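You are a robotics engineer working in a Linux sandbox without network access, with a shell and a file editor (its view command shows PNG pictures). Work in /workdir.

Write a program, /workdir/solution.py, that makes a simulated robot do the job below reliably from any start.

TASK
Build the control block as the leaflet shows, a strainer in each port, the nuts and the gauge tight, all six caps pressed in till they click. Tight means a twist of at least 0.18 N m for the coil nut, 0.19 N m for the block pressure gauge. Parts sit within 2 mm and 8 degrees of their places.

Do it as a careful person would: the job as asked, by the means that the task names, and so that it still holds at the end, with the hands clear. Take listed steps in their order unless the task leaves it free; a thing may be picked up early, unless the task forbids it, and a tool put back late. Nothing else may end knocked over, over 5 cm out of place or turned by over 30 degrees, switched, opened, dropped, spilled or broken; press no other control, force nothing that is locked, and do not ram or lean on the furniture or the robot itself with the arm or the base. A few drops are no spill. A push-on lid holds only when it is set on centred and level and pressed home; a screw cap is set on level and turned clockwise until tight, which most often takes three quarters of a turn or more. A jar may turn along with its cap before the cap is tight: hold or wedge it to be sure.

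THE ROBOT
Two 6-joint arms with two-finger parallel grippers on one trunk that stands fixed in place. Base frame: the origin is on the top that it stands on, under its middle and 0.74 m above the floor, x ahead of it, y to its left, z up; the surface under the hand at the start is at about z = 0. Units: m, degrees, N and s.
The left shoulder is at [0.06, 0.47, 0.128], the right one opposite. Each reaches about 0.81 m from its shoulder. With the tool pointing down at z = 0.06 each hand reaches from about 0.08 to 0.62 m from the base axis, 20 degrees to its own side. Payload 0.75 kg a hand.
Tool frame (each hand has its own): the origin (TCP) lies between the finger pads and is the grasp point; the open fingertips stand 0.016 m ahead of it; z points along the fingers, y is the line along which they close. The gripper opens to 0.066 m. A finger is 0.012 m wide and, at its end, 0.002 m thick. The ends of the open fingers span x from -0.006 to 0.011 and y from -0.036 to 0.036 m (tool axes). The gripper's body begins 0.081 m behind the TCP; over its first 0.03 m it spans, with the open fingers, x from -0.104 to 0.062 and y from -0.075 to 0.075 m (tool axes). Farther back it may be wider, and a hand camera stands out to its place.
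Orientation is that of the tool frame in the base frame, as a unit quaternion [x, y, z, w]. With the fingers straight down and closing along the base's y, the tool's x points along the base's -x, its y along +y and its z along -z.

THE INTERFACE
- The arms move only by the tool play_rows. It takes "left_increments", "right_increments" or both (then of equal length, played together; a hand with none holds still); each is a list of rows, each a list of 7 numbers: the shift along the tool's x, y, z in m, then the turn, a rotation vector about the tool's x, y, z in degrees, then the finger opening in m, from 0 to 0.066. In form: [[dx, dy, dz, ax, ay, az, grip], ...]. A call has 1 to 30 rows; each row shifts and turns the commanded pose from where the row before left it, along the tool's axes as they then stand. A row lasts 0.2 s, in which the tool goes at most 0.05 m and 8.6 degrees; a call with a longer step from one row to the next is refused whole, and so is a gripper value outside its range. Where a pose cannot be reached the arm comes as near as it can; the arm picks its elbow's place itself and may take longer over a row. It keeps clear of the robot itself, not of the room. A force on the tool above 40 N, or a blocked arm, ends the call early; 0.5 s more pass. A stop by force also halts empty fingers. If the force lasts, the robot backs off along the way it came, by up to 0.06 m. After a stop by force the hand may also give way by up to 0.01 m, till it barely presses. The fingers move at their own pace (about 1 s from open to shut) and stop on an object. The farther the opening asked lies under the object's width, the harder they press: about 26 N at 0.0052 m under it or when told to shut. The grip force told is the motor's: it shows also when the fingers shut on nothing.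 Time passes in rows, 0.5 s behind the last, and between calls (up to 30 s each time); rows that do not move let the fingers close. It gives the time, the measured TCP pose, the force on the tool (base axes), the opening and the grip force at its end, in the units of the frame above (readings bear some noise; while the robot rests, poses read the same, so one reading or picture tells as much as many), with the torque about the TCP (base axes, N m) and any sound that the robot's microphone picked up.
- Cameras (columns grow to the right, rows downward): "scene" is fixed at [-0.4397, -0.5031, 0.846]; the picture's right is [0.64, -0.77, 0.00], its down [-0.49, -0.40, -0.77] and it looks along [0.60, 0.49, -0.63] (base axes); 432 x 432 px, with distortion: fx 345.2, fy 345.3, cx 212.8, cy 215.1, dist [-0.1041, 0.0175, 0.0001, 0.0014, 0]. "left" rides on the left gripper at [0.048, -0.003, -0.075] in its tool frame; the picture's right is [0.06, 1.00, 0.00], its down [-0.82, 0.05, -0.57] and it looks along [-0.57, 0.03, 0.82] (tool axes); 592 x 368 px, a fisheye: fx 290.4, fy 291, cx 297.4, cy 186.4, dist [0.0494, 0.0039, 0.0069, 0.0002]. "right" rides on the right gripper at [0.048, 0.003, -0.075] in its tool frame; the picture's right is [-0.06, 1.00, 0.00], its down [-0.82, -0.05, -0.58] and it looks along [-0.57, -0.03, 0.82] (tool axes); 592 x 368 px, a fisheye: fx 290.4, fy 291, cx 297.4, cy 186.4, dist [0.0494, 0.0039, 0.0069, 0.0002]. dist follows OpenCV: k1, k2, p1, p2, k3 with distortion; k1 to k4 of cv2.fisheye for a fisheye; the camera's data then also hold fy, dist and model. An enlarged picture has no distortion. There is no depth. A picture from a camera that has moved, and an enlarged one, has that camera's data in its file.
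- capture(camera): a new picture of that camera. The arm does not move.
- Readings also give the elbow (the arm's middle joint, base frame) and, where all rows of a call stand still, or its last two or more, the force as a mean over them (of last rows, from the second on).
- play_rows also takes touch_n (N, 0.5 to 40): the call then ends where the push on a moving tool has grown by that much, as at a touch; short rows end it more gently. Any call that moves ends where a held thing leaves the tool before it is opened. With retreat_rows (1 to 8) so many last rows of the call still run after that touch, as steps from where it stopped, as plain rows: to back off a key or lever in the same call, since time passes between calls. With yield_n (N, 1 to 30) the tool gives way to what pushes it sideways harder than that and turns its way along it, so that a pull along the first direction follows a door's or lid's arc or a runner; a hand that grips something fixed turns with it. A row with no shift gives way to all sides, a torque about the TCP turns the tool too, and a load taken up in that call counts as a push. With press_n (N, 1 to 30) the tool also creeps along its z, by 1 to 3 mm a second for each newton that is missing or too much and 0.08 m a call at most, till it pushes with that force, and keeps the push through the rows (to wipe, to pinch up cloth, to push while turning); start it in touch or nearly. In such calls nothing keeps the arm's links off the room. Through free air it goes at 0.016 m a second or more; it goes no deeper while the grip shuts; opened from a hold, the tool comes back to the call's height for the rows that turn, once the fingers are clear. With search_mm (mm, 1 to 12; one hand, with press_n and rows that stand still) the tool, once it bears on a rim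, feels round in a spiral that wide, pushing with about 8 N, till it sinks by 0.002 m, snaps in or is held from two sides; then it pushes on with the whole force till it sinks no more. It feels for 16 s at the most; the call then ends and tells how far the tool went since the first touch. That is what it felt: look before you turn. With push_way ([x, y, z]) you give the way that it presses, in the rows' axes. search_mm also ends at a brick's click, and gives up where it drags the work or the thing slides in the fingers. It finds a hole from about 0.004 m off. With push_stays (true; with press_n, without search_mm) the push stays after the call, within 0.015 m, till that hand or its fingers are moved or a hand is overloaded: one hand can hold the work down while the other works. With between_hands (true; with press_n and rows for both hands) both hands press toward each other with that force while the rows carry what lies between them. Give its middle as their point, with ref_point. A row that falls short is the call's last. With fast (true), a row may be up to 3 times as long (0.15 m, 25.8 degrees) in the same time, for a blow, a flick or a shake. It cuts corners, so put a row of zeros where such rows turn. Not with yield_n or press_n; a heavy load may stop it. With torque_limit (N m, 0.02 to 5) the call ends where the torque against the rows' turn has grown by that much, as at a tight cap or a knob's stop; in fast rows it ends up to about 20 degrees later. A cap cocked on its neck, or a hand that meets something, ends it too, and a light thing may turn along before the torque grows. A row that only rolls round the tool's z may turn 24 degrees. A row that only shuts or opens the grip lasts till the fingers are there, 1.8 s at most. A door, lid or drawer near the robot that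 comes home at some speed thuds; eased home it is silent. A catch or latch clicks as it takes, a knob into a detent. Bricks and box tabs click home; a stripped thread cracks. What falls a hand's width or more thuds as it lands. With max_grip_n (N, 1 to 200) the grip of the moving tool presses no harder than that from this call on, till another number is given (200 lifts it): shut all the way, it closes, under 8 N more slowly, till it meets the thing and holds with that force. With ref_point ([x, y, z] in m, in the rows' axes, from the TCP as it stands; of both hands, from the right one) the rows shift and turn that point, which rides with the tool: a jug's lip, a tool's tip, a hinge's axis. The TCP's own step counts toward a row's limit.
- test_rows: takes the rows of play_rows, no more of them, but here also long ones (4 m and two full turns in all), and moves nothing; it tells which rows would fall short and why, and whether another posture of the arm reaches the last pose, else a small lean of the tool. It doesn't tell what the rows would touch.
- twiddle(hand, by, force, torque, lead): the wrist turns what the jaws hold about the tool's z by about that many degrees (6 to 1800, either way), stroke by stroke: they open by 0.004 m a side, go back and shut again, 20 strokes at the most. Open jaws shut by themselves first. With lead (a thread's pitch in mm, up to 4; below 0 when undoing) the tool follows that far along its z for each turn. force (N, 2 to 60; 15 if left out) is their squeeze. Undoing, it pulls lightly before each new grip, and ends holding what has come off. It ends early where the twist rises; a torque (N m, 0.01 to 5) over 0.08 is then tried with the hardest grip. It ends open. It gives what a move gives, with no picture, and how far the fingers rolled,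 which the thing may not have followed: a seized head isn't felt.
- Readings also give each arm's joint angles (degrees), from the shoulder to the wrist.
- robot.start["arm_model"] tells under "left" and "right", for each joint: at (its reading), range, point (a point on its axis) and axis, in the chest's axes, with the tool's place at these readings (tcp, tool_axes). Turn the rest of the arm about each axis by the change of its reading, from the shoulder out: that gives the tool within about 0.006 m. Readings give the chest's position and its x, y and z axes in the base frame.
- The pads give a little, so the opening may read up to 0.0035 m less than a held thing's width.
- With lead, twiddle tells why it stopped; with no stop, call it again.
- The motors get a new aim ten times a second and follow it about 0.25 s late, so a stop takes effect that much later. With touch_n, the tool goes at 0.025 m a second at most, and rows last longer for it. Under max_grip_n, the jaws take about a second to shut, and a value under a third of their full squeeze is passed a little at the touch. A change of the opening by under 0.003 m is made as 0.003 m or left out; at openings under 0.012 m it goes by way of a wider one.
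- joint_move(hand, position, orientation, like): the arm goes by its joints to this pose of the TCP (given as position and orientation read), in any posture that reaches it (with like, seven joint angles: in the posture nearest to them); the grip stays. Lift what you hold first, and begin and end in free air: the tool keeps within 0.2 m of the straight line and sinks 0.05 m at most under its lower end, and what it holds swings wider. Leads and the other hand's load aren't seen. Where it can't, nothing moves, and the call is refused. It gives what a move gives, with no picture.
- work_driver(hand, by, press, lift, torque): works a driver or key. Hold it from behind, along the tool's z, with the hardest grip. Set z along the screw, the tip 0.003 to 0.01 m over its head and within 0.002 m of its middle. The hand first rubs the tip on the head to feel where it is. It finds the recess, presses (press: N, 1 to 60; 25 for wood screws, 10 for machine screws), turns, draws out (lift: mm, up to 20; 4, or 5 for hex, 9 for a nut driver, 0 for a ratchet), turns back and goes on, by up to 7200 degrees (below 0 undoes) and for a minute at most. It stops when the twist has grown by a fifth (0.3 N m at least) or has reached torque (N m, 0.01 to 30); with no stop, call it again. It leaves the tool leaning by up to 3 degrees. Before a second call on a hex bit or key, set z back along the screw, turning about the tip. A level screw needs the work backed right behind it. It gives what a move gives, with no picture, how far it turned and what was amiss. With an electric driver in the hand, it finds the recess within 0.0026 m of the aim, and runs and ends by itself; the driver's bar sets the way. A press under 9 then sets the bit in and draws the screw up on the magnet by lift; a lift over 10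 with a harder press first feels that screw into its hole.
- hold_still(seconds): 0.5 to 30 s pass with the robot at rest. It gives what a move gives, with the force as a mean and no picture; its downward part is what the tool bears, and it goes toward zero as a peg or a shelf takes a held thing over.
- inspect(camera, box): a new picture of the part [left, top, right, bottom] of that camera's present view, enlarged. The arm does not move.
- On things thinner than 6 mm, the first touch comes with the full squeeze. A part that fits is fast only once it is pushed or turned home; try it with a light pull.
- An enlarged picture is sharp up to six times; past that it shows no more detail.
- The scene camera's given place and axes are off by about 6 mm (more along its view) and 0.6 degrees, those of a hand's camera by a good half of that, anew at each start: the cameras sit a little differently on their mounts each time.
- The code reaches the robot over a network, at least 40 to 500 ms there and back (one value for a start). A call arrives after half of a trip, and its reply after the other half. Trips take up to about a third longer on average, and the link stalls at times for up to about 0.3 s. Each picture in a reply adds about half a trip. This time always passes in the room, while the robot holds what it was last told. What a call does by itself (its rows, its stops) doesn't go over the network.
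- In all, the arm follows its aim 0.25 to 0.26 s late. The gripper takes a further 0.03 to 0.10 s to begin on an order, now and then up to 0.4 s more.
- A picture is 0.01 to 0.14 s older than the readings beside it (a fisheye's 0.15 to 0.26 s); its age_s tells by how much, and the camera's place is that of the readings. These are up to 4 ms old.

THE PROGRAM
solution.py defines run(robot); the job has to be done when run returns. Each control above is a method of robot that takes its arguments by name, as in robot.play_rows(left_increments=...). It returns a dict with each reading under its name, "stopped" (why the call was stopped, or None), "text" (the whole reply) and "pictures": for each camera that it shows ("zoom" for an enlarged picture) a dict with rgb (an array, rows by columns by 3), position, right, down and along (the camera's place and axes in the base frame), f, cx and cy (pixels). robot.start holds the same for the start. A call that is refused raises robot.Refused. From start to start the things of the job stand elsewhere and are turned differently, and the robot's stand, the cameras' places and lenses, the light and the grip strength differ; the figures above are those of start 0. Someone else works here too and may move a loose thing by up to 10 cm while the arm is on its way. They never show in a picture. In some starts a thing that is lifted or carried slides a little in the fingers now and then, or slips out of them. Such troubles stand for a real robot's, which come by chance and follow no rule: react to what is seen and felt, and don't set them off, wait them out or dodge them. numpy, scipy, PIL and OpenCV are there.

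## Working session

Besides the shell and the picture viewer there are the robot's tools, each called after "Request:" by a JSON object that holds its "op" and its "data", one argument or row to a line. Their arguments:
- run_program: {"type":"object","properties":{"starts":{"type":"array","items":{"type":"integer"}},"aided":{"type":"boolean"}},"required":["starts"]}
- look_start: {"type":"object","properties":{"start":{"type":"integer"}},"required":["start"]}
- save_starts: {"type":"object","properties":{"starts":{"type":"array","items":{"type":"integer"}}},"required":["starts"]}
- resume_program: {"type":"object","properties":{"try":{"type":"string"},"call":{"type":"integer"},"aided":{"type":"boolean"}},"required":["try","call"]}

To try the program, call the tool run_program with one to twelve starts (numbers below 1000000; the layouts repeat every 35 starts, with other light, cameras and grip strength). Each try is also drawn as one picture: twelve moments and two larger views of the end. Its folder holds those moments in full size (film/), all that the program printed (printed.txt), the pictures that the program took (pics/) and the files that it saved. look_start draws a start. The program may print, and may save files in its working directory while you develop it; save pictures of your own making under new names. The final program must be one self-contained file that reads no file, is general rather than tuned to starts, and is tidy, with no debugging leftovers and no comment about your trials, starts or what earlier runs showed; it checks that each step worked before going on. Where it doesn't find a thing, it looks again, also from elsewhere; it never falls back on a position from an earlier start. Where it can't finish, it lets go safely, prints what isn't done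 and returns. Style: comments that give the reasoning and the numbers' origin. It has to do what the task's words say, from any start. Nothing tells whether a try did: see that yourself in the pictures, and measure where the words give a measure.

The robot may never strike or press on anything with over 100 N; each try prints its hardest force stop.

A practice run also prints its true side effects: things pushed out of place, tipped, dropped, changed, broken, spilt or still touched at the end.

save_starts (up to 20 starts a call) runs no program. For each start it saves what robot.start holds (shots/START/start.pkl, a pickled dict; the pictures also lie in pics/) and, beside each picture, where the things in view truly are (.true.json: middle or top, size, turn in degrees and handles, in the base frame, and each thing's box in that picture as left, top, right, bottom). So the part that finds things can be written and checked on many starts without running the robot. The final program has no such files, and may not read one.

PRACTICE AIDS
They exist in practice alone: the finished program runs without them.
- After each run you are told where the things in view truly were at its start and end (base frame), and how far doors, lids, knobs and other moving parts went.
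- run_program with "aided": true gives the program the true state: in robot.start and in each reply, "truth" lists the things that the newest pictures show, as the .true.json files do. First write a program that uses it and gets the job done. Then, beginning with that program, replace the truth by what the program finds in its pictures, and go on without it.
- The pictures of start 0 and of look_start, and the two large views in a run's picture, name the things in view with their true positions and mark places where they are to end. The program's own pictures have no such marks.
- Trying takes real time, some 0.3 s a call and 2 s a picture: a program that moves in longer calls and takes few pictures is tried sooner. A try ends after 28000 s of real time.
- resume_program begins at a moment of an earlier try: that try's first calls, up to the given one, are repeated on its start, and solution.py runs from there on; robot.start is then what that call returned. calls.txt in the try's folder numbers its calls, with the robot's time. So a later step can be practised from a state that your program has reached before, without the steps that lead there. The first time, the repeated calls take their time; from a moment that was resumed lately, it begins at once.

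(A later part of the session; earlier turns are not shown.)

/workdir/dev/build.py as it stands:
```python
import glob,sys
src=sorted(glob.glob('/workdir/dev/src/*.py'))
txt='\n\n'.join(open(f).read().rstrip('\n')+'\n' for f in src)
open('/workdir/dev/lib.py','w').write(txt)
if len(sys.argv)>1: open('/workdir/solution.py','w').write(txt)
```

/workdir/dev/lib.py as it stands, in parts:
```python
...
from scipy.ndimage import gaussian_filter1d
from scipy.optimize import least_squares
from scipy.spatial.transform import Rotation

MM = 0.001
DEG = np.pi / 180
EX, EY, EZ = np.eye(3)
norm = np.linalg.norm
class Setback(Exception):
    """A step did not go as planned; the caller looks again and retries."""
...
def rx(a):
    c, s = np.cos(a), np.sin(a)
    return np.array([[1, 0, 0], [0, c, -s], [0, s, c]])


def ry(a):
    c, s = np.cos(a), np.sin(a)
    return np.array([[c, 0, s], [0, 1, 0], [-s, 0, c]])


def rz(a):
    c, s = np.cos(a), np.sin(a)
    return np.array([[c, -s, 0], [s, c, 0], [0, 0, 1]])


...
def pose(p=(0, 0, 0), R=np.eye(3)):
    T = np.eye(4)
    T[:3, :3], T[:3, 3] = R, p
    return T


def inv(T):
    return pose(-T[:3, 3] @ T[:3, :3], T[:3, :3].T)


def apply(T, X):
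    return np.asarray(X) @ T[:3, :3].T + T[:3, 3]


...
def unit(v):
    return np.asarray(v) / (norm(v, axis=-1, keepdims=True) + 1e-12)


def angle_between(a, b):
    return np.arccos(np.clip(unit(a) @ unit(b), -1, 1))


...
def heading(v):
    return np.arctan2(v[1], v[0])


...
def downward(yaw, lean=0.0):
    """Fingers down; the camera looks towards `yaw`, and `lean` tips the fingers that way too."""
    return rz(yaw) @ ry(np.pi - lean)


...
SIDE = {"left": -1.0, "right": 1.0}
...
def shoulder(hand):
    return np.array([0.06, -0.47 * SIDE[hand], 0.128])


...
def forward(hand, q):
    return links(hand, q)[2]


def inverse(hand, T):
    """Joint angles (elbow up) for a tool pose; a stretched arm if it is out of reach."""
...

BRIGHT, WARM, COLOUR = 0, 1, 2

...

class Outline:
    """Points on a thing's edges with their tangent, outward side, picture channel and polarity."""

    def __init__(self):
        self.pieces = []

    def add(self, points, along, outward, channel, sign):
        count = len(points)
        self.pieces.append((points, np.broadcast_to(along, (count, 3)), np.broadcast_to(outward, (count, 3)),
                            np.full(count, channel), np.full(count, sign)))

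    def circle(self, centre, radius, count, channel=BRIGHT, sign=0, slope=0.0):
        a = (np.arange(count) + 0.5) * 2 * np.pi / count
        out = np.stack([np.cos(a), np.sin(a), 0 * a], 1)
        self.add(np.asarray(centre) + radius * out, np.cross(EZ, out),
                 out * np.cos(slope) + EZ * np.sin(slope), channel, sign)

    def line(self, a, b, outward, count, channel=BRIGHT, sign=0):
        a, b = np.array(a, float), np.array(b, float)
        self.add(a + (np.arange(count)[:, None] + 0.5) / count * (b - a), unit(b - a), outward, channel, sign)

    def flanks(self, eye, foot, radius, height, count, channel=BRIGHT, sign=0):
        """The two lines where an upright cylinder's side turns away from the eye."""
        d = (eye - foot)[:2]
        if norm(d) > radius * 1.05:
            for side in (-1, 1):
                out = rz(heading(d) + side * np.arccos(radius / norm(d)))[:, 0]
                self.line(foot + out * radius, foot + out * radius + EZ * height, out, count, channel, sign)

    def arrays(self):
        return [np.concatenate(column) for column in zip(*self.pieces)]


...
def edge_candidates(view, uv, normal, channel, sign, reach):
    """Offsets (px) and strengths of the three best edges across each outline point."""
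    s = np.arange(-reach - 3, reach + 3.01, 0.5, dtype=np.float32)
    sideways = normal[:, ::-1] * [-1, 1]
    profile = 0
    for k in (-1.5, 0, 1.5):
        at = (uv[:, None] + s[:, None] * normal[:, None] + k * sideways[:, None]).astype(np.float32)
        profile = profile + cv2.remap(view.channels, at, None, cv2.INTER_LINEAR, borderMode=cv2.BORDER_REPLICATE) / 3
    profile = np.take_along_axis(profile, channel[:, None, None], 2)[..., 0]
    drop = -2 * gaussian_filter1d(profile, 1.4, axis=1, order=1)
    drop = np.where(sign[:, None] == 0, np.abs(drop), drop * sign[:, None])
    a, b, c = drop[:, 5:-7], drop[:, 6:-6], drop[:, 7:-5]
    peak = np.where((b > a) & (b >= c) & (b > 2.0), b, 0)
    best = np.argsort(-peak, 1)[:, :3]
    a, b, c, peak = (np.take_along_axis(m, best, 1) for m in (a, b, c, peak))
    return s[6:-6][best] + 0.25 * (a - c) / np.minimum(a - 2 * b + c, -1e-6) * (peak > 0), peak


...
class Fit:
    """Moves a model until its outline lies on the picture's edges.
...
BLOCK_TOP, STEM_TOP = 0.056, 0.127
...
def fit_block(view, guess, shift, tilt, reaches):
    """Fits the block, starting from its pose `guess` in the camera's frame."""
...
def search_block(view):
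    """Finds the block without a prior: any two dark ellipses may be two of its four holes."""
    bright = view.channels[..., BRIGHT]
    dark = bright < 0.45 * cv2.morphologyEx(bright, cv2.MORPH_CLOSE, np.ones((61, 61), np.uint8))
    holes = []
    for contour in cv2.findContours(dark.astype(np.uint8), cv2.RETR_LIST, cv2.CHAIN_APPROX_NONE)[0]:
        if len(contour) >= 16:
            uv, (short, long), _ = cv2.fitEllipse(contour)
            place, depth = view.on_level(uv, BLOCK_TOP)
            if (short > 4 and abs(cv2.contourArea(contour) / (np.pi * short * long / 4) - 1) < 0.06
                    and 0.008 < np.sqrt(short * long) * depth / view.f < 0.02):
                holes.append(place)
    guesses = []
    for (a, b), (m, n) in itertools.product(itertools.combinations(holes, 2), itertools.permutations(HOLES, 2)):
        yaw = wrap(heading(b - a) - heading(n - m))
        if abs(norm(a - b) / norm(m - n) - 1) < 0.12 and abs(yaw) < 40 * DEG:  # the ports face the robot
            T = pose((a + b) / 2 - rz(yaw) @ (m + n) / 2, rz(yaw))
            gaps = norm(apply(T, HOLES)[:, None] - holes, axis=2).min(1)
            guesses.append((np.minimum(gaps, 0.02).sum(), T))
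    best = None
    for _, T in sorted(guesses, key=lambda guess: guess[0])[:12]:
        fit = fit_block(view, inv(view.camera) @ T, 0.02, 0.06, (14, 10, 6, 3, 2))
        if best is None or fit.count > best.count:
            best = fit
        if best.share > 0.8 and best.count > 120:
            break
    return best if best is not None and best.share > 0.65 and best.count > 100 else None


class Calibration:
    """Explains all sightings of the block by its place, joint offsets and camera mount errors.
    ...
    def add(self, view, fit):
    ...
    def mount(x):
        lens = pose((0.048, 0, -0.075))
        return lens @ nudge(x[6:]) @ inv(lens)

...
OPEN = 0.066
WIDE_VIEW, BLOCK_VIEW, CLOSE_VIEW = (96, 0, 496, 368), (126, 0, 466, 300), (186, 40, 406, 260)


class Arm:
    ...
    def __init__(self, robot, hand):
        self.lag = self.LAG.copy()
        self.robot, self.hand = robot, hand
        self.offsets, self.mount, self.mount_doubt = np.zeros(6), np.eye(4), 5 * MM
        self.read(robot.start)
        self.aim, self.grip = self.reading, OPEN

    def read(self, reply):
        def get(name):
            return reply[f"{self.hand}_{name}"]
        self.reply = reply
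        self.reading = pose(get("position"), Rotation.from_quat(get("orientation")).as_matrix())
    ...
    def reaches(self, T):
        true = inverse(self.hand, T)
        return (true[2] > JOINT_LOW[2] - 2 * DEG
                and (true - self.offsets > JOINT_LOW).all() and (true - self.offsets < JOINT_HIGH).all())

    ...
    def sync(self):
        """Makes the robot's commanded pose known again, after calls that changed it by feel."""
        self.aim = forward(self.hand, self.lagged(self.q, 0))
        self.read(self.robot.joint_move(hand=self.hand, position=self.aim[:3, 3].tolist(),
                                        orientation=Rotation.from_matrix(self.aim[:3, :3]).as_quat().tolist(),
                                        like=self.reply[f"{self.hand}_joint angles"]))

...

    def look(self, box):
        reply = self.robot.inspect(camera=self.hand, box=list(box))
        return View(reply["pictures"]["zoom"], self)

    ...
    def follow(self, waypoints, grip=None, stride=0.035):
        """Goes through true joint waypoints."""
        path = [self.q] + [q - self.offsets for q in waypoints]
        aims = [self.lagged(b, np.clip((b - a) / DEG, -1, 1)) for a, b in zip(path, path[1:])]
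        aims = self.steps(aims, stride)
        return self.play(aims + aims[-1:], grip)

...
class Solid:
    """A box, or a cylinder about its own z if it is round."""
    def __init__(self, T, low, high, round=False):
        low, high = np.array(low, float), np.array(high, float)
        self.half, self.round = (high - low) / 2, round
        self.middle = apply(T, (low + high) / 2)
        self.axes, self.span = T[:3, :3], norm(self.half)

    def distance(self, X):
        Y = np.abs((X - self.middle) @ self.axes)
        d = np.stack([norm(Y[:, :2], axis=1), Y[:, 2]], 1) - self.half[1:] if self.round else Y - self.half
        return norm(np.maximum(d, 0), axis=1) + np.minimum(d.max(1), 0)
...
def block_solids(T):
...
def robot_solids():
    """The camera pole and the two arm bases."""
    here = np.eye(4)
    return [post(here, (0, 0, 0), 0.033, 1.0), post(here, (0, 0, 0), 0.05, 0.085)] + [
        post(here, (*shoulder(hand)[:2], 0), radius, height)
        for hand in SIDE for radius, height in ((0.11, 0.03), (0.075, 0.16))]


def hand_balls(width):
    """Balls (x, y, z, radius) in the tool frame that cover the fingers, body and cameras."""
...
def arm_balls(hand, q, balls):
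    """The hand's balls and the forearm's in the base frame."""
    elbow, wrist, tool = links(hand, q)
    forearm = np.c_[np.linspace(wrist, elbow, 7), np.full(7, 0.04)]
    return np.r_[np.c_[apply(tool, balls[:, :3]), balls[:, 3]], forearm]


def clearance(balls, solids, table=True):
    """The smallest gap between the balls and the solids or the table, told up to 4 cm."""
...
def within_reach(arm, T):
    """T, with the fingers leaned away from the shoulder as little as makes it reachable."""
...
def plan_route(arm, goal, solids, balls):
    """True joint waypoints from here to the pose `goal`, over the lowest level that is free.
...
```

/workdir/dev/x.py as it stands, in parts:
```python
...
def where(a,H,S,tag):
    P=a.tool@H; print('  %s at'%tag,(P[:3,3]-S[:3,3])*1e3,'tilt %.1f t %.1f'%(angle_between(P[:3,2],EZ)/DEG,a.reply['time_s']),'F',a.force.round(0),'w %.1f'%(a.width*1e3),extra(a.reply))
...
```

```bash
cd /workdir && cp -r dev/src dev/src_v1 && cp dev/lib.py dev/lib_v1.py && python3 - <<'E'
import re
p='dev/src/10_geom.py'; s=open(p).read()
s=s.replace("from scipy.optimize import least_squares\n","")
open(p,'w').write(s)

p='dev/src/20_vision.py'; s=open(p).read()
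a=s.index("BRIGHT, WARM, COLOUR"); b=s.index("class Outline:")
s=s[:a]+'''# Weights of red, green and blue that make a picture's brightness, and its contrast to blue.
BRIGHT, WARM = np.full(3, 1 / 3), np.array([1.0, 0.0, -1.0])


class View:
    """An enlarged (pinhole) picture of a hand camera with the readings that belong to it."""

    def __init__(self, picture, arm):
        self.arm, self.q = arm, arm.q.copy()
        self.f, self.centre = picture["f"], np.array([picture["cx"], picture["cy"]])
        self.told = inv(arm.reading) @ camera_pose(picture)
        self.rgb = cv2.GaussianBlur(np.asarray(picture["rgb"], np.uint8), (0, 0), 0.6)
        self.size = len(self.rgb)
        self.hidden = self.cover(finger_corners(arm.width, arm.mount_doubt), self.in_tool)

    @property
    def in_tool(self):
        return self.arm.mount @ self.told

    @property
    def camera(self):
        return forward(self.arm.hand, self.q + self.arm.offsets) @ self.in_tool

    def pixels(self, Y):
        return Y[..., :2] / Y[..., 2:] * self.f + self.centre

    def on_level(self, uv, z):
        """Where the rays through pixels meet the level z, and their depth there."""
        camera, uv = self.camera, np.asarray(uv)
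        ray = np.concatenate([(uv - self.centre) / self.f, np.ones_like(uv[..., :1])], -1) @ camera[:3, :3].T
        depth = (z - camera[2, 3]) / np.minimum(ray[..., 2], -1e-6)
        return camera[:3, 3] + depth[..., None] * ray, depth

    def cover(self, lumps, camera):
        """The pixels that convex lumps (each given by its corners) cover, seen from `camera`."""
        mask, near, seen_from = np.zeros((self.size, self.size), np.uint8), 4 * MM, inv(camera)
        for corners in lumps:
            Y = apply(seen_from, corners)
            a, b = Y[Y[:, 2] > near][:, None], Y[Y[:, 2] <= near]
            if len(a):
                cut = a + (b - a) * (a[..., 2:] - near) / (a[..., 2:] - b[:, 2:])
                uv = self.pixels(np.r_[a[:, 0], cut.reshape(-1, 3)])
                cv2.fillConvexPoly(mask, cv2.convexHull(np.round(uv * 4).astype(np.int32)), 1, cv2.LINE_8, 2)
        return mask


def camera_pose(picture):
    u, _, vt = np.linalg.svd(np.stack([picture["right"], picture["down"], picture["along"]], 1))
    return pose(picture["position"], u @ vt)


def finger_corners(width, grow):
    """The two wedge-shaped fingers in the tool frame, as measured in the hand cameras' pictures."""
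    return [[(x * (half + grow), side * (width / 2 + y), z)
             for z, half, inner, outer in ((0.016 + grow, 0.005, 0.0, 0.003), (-0.045, 0.027, 0.006, 0.027))
             for x in (-1, 1) for y in (inner - grow, outer + grow)] for side in (-1, 1)]


'''+s[b:]
s=s.replace("outward side, picture channel and polarity","outward side, colour weights and polarity")
s=s.replace("np.full(count, channel), np.full(count, sign)))","np.broadcast_to(tint, (count, 3)), np.full(count, sign)))")
s=s.replace("""        profile = profile + cv2.remap(view.channels, at, None, cv2.INTER_LINEAR, borderMode=cv2.BORDER_REPLICATE) / 3
    profile = np.take_along_axis(profile, channel[:, None, None], 2)[..., 0]
""","""        profile = profile + cv2.remap(view.rgb, at, None, cv2.INTER_LINEAR, borderMode=cv2.BORDER_REPLICATE) / 3
    profile = (profile * tint[:, None]).sum(2)
""")
s=s.replace("view.channels[..., BRIGHT]","view.rgb.mean(2).astype(np.uint8)")
s=re.sub(r'\bchannel\b','tint',s)
open(p,'w').write(s)

p='dev/src/30_arm.py'; s=open(p).read()
s=s.replace("WIDE_VIEW, BLOCK_VIEW, CLOSE_VIEW = (96, 0, 496, 368), (126, 0, 466, 300), (186, 40, 406, 260)\n","WIDE_VIEW = (126, 0, 466, 340)  # the part of a hand camera's picture that the gripper's body leaves free\n")
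s=s.replace("""        self.aim, self.grip = self.reading, OPEN
""","""        self.aim, self.grip = self.reading, OPEN
        picture = robot.start["pictures"][hand]
        self.lens = inv(self.reading) @ camera_pose(picture)
        self.focal, self.centre = picture["f"], np.array([picture["cx"], picture["cy"]])
        self.frame = np.array(picture["rgb"].shape[1::-1])
""")
s=s.replace("""    def look(self, box):
        reply = self.robot.inspect(camera=self.hand, box=list(box))
""","""    def look(self, point=None, radius=0.06):
        \"\"\"A wide view, or one that is enlarged to show `radius` around a point.\"\"\"
        box = WIDE_VIEW
        if point is not None:
            Y = apply(inv(self.tool @ self.mount @ self.lens), point)
            half = np.clip(self.focal * radius / norm(Y), 60, 170)
            middle = self.centre + self.focal * angle_between(Y, EZ) * unit(Y[:2])  # a fisheye maps angles
            middle = np.clip(middle, half, self.frame - half)
            box = np.r_[middle - half, middle + half]
        reply = self.robot.inspect(camera=self.hand, box=[int(edge) for edge in box])
""")
open(p,'w').write(s)
E
cat > dev/src/25_parts.py <<'E'
# ---------------------------------------------------------------- the parts
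# Sizes (mm) were measured in close hand-camera pictures. A part's frame has its origin in the
# middle of its foot and z along its axis, the way up in which it is fitted.

RAY_STEPS = np.r_[0.5, 1, 1.7, 2.5, np.arange(3.5, 14, 1.5), np.arange(15, 66, 3)] * MM


class Shape:
    """What all parts have in common.

    `tint` weighs red, green and blue so as to set the part off from the blue table and the grey
    block, `turns` are the ways it can rest (upright first), `lumps` its convex pieces and
    `holds` the (closing axis, width, pad point) by which the fingers can take it.
    """

    def __init__(self, name, colour, tint, turns, lumps, holds, polarity=1):
        self.name, self.colour, self.tint, self.polarity = name, colour, np.array(tint), polarity
        self.lumps, self.holds, self.corners = lumps, holds, np.concatenate(lumps)
        self.low, self.high = self.corners.min(0), self.corners.max(0)
        self.middle, self.span = (self.low + self.high) / 2, norm(self.high - self.low) / 2
        self.rests = [pose(-EZ * (self.corners @ R[2]).min() - R @ self.middle * (1, 1, 0), R) for R in turns]

    def outline(self, eye):
        """The edges seen from `eye`; those against the background use the part's tint."""
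        X, along, outward, tint, sign = self.edges(eye).arrays()
        ray = unit(eye - X)
        sunk = np.where(self.inside(X), 4 * MM, 0)[:, None, None]  # the gauge's hub lies under its rim
        seen = ~self.inside(X[:, None] + (RAY_STEPS[:, None] + sunk) * ray[:, None]).any(1)
        X, along, outward, tint, sign, ray = (a[seen] for a in (X, along, outward, tint, sign, ray))
        aside = unit(np.cross(ray, along))
        aside *= np.sign((aside * outward).sum(1))[:, None] * 0.25 * MM
        rim = ~self.inside((X + aside)[:, None] - RAY_STEPS[:, None] * ray[:, None]).any(1) & (sign == 0)
        return X, along, outward, np.where(rim[:, None], self.tint, tint), np.where(rim, self.polarity, sign)

    def fit(self, view, placing, spread, reaches):
        return Fit(view, self.outline, placing, spread, reaches, slack=1.5)


class Turned(Shape):
    """A round part: its (radius, height) profile, further (radius, height, polarity) circles,
    the height at which it is held and the tilts (degrees) at which it can lie."""
    round = True

    def __init__(self, name, colour, tint, profile, circles, held_at, tilts, polarity=1):
        self.profile = np.array(profile) * MM
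        self.circles = [(r * MM, z * MM, sign) for r, z, sign in circles]
        self.radius, self.height = self.profile.max(0)
        r, z = self.profile.T
        self.levels = z + np.arange(len(z)) * 1e-7
        ring = np.array([rz(a)[:, 0] for a in np.arange(24) * 15 * DEG])
        pieces = np.split(self.profile, np.flatnonzero(np.diff(z) == 0) + 1)
        lumps = [np.concatenate([ring * radius + EZ * level for radius, level in piece]) for piece in pieces]
        hold = EY, 2 * np.interp(held_at * MM, self.levels, r), EZ * held_at * MM
        super().__init__(name, colour, tint, [ry(tilt * DEG) for tilt in (0, *tilts)], lumps, [hold], polarity)

    def inside(self, X):
        radius = np.interp(X[..., 2], self.levels, self.profile[:, 0])
        return (norm(X[..., :2], axis=-1) < radius - 1e-4) & (X[..., 2] > 5e-5) & (X[..., 2] < self.height - 5e-5)

    def edges(self, eye):
        edges = Outline()
        chain = np.r_[[(0, 0)], self.profile, [(0, self.height)]]
        steps = unit(np.diff(chain, axis=0))
        for (r, z), before, after in zip(self.profile, steps, steps[1:]):
            if before[0] * after[1] > before[1] * after[0]:  # hollow corners show no clear edge
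                edges.circle((0, 0, z), r, int(20 + 1.5 * r / MM), slope=heading((before + after)[::-1] * [1, -1]))
        for (r0, z0), (r1, z1) in zip(self.profile, self.profile[1:]):
            if r0 == r1 and z1 - z0 > 3 * MM:
                edges.flanks(eye, EZ * z0, r0, z1 - z0, int((z1 - z0) / (1.5 * MM)))
        for r, z, sign in self.circles:
            edges.circle((0, 0, z), r, int(10 + 2.5 * r / MM), BRIGHT, sign)
        return edges


class Coil(Shape):
    """The coil: a body round the bore and a terminal block on its -x side."""
    round = False
    # middle x, half length, half width, corner radius, bottom, top
    BLOCKS = np.array([(0, 20, 18, 4.5, 0, 44), (-31, 12, 11.5, 2.5, 0, 28)]) * MM
    SOCKET = np.array([-31.5, 0, 28]) * MM
    BEVEL = 0.6 * MM

    def __init__(self):
        lumps = [np.array([(x + a * (length - c), b * (width - d), z) for a in (-1, 1) for b in (-1, 1)
                           for c, d in ((0, r / 2), (r / 2, 0)) for z in (z0, z1)])
                 for x, length, width, r, z0, z1 in self.BLOCKS]
        turns = [ry(a * DEG) for a in (0, 90, -90, 180)] + [rx(a * DEG) for a in (90, -90)]
        holds = [(EY, 0.036, EZ * 0.030), (EZ, 0.044, EZ * 0.022)]
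        super().__init__("coil", "black", -BRIGHT, turns, lumps, holds)

    def inside(self, X):
        found = False
        for x, length, width, r, z0, z1 in self.BLOCKS:
            d = norm(np.maximum(np.abs(X[..., :2] - (x, 0)) - (length - r, width - r), 0), axis=-1) - r
            e = np.abs(X[..., 2] - (z0 + z1) / 2) - (z1 - z0) / 2
            found = found | ((d < -1e-4) & (e < -1e-4) & (d + e < -self.BEVEL - 1e-4))
        return found

    def edges(self, eye):
        edges = Outline()
        for x, length, width, r, z0, z1 in self.BLOCKS:
            for out, along, half, span in ((EX, EY, length, width), (EY, EX, width, length)):
                for side, (z, up), (a, b) in itertools.product((-1, 1), ((z0, -1), (z1, 1)), ((1, 0), (0, 1))):
                    middle = EX * x + side * out * (half - a * self.BEVEL) + EZ * (z - up * b * self.BEVEL)
                    edges.line(middle - along * (span - r), middle + along * (span - r),
                               side * out * (1 + b) + EZ * up * (1 + a), int(span / (2 * MM)))
            for a, b in itertools.product((-1, 1), (-1, 1)):
                edges.flanks(eye, np.array([x + a * (length - r), b * (width - r), z0 + MM]), r, z1 - z0 - 2 * MM, 10)
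        for z in (0, 0.044):
            edges.circle((0, 0, z), 0.0069, 30, BRIGHT, -1)
        edges.circle(self.SOCKET, 0.0073, 30, BRIGHT, 1)
        return edges


STRAINER = Turned("strainer", "metal", WARM, [(6.3, 0), (6.9, 0.6), (6.9, 21.4), (6.3, 22)],
                  [(4.9, 22, 0), (4.9, 0, 0)], 18, [90])
PORT_CAP = Turned("port cap", "red", (1, -1, 0),
                  [(5.8, 0), (7, 1.2), (7, 8), (13, 8), (13, 10.5), (10, 10.5), (10, 23), (9, 24)],
                  [], 17, [48.6, 103.5, 180])
GAUGE = Turned("gauge", "metal", (1, 0, -0.5),
               [(5.3, 0), (6.1, 0.8), (6.1, 17.2), (8, 17.2), (8, 27), (23.4, 27), (24.3, 27.9), (24.3, 47.4),
                (24.3, 50), (23.8, 50.5)], [(22.2, 50.5, 0), (1.8, 48.8, -1)], 41, [56, 90, 180], polarity=0)
SPACER = Turned("spacer", "green", (-0.7, 1.4, -0.7), [(13.6, 0), (14, 0.4), (14, 8.6), (13.6, 9)],
                [(7.7, 9, 0), (7.7, 0, 0)], 6, [90])
COIL = Coil()
NUT = Turned("nut", "metal", WARM, [(12.6, 0), (13.2, 0.6), (13.2, 13.4), (12.6, 14)],
             [(6.8, 14, 0), (6.8, 0, 0)], 7, [90])
TERMINAL_CAP = Turned("terminal cap", "yellow", (0.4, 0.4, -0.8),
                      [(5.8, 0), (7, 1.2), (7, 8), (9.5, 8), (9.5, 22.6), (8.1, 24)], [], 17, [90, 180])
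SHAPES = [STRAINER, PORT_CAP, GAUGE, SPACER, COIL, NUT, TERMINAL_CAP]
E
python3 - <<'E'
p='/workdir/dev/src/40_room.py'; s=open(p).read()
s=s.replace("""        self.axes, self.span = T[:3, :3], norm(self.half)
""","""        self.axes, self.span = T[:3, :3], norm(self.half)
        ring = ([rz(a)[:2, 0] * 1.04 for a in np.arange(12) * 30 * DEG] if round
                else itertools.product((-1, 1), (-1, 1)))
        self.corners = self.middle + (np.array([(x, y, z) for x, y in ring for z in (-1, 1)]) * self.half) @ self.axes.T
""")
open(p,'w').write(s)
E
cat > dev/src/60_bench.py <<'E'
# ---------------------------------------------------------------- the bench

def looking_at(point, yaw, lean, distance):
    """The tool pose that has `point` in the camera's free field, 18 degrees off the fingers' way."""
    R = downward(yaw, lean)
    return pose(point - R @ (0.048 - distance * np.sin(18 * DEG), 0, distance * np.cos(18 * DEG) - 0.075), R)


class Bench:
    """The two arms and all that is known about the things on the table."""

    # Looks at the block for the left arm (mirrored for the right): y on the block, yaw, lean, distance.
    # They turn each wrist joint through most of its range, which tells the joints' offsets apart.
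    CALIBRATION_LOOKS = ((0.03, -60, 0, 0.27), (0.05, 0, 0, 0.22), (0.06, 80, 0, 0.22), (0.07, 30, 25, 0.22),
                         (0.08, -60, -25, 0.22), (0, -60, 25, 0.25), (0.06, -150, 20, 0.23),
                         (0.06, -200, 0, 0.21), (0.04, -90, 0, 0.19))

    def __init__(self, robot):
        self.arms = [Arm(robot, hand) for hand in SIDE]
        self.calibration = Calibration(self.arms)
        self.robot_solids, self.block_solids, self.leaflet, self.rack = robot_solids(), [], [], []
        self.parts, self.fitted, self.out, self.wide = [], [], set(self.arms), {}
        self.unexplored = [Solid(np.eye(4), (0.485, -0.3, 0), (0.7, 0.35, 0.3))]

    @property
    def block(self):
        return self.calibration.block

    def fixtures(self):
        return self.robot_solids + self.block_solids + self.leaflet + self.rack

    def solids(self, but=None):
        return self.fixtures() + self.unexplored

    def go(self, arm, T, grip=None):
        for other in self.arms:
            if other is not arm and other in self.out:
                self.park(other)
        self.out.add(arm)
        self.travel(arm, T, grip)

    def travel(self, arm, T, grip=None):
        balls = hand_balls(arm.grip if grip is None else grip)
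        stopped = arm.follow(plan_route(arm, T, self.solids(), balls), grip)
        if stopped:
            raise Setback(stopped)

    def park(self, arm):
        self.travel(arm, pose((0.3, -0.47 * SIDE[arm.hand], 0.3), downward(0)), OPEN)
        self.out.discard(arm)

    def calibrate(self):
        views = []
        for arm in self.arms:
            arm.sync()
        for arm in self.arms:
            k = -SIDE[arm.hand]
            if self.block is None:
                self.go(arm, within_reach(arm, looking_at(np.array([0.32, 0.05 * k, BLOCK_TOP]), -60 * DEG * k, 0, 0.28)))
                view = arm.look()
                self.calibration.add(view, search_block(view))
                views.append(view)
            for y, yaw, lean, distance in self.CALIBRATION_LOOKS:
                self.block_solids = block_solids(self.block)
                T = looking_at(apply(self.block, (0, y * k, BLOCK_TOP)), yaw * DEG * k, lean * DEG, distance)
                try:
                    self.go(arm, within_reach(arm, T))
                except Setback:
                    continue
                view = arm.look()
                fit = search_block(view) or fit_block(view, inv(view.camera) @ self.block, 0.005, 0.02, (14, 10, 6, 3, 2))
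                if fit.share > 0.6 and fit.count > 80:
                    self.calibration.add(view, fit)
                views.append(view)
                self.wide[arm] = view
            arm.mount_doubt = 1.5 * MM
        return views

    def in_sight(self, view, camera, cells):
        """Which table cells a part could stand on and be seen whole, and not too much aslant."""
        hidden = view.hidden | view.cover([solid.corners for solid in self.fixtures()], camera)
        hidden = cv2.dilate(np.pad(hidden[::4, ::4], 1, constant_values=1), np.ones((7, 7), np.uint8))
        seen = unit(camera[:3, 3] - cells)[:, 2] > np.cos(42 * DEG)
        for z in (0, 0.03):
            Y = apply(inv(camera), cells + EZ * z)
            Y[:, 2] = np.maximum(Y[:, 2], MM)
            at = np.clip(view.pixels(Y) / 4 + 1, 0, len(hidden) - 1).astype(int)
            seen &= hidden[at[:, 1], at[:, 0]] == 0
        return seen

    def cells(self, step=0.025):
        X = np.array([(x, y, 0) for x in np.arange(-0.03, 0.63, step) for y in np.arange(-0.6, 0.61, step)])
        X = X[np.min([norm(X - shoulder(hand), axis=1) for hand in SIDE], 0) < 0.68]
        return X[np.min([solid.distance(X) for solid in self.fixtures()], 0) > 0.01]

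    def viewpoints(self, cells):
        found, balls = [], hand_balls(OPEN)
        for arm, x, y, yaw in itertools.product(self.arms, (0.05, 0.18, 0.31, 0.44, 0.55), (0, 0.12, 0.25, 0.38, 0.5),
                                                np.arange(8) * 45 * DEG):
            T = within_reach(arm, looking_at(np.array([x, -y * SIDE[arm.hand], 0]), yaw, -10 * DEG, 0.32))
            if arm.reaches(T) and clearance(arm_balls(arm.hand, inverse(arm.hand, T), balls), self.solids()) > 0.025:
                view = self.wide[arm]
                found.append((arm, T, self.in_sight(view, T @ view.in_tool, cells)))
        return found
E
python3 dev/build.py && cat > dev/h.py <<'E'
# development hooks: log every look (pictures stay in pics/), truth, checkpoints
import sys; sys.path.insert(0,'/workdir/dev')
import pickle, time, json, os, glob, traceback
import numpy as np, cv2
np.set_printoptions(precision=2,suppress=True,linewidth=200)
LOOKS=[]; TRUTH={}; STATE=dict(calls=0,time=0,tag='')
class Proxy:
    def __init__(s,robot): s._r=robot; s.start=robot.start; s.Refused=robot.Refused
    def __getattr__(s,name):
        f=getattr(s._r,name)
        def call(**k):
            r=f(**k); STATE['calls']+=1; STATE['time']=r.get('time_s',STATE['time']); STATE['reply']=r
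            t=r.get('truth')
            if t and name=='inspect':
                STATE['truth']=t
            return r
        return call
def hook(ns):
    Arm=ns['Arm']; look=Arm.look
    def look2(self,*a,**k):
        v=look(self,*a,**k); pic=STATE['reply']['pictures']['zoom']; v.index=len(LOOKS)
        ok,jpg=cv2.imencode('.jpg',pic['rgb'],[cv2.IMWRITE_JPEG_QUALITY,97,cv2.IMWRITE_JPEG_SAMPLING_FACTOR,cv2.IMWRITE_JPEG_SAMPLING_FACTOR_444])
        rec=dict(pic={k:x for k,x in pic.items() if k!='rgb'},jpg=jpg,hand=self.hand,q=self.q.copy(),reading=self.reading,width=self.width,offsets=self.offsets.copy(),mount=self.mount.copy(),mount_doubt=self.mount_doubt,call=STATE['calls'],time=STATE['time'],tag=STATE['tag'],by=sys._getframe(1).f_code.co_name,truth=STATE.pop('truth',None))
        LOOKS.append(None)
        with open('looks.pkl','ab') as f: pickle.dump(rec,f)
        return v
    Arm.look=look2
E
cat > solution.py <<'E'
import sys; sys.path.insert(0,'/workdir/dev')
from lib import *
from h import *
hook(globals())
def run(robot):
    t0=time.time(); c0=time.process_time(); b=Bench(Proxy(robot))
    try:
        views=b.calibrate(); cal=b.calibration
        print('block',cal.x[:4]*1000,len(cal.sightings),len(views),'t',STATE['time'])
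        pickle.dump(dict(block=b.block,arms={a.hand:(a.offsets,a.mount) for a in b.arms},x=cal.x,sightings=cal.sightings),open('cal.pkl','wb'))
        cells=b.cells(); todo=np.ones(len(cells),bool)
        for v in views: todo&=~b.in_sight(v,v.camera,cells)
        vp=b.viewpoints(cells); n=0; out=[len(vp),len(cells),todo.sum()]
        while True:
            def gain(o):
                a,T,s=o; return (s&todo).sum()/(1+(a not in b.out)*2+np.abs(inverse(a.hand,T)-a.q).max()/2)
            o=max(vp,key=gain); vp=[p for p in vp if p is not o]
            if (o[2]&todo).sum()<2: break
            try: b.go(o[0],o[1])
            except Setback as e: out.append(str(e)[:40]); continue
            v=o[0].look(); todo&=~b.in_sight(v,v.camera,cells); out.append(todo.sum())
        print(*out)
    except Exception: print(traceback.format_exc()[-700:])
    print('sim %.0f real %.0f cpu %.0f'%(STATE['time'],time.time()-t0,time.process_time()-c0))
E
```

```text
(no output)
```

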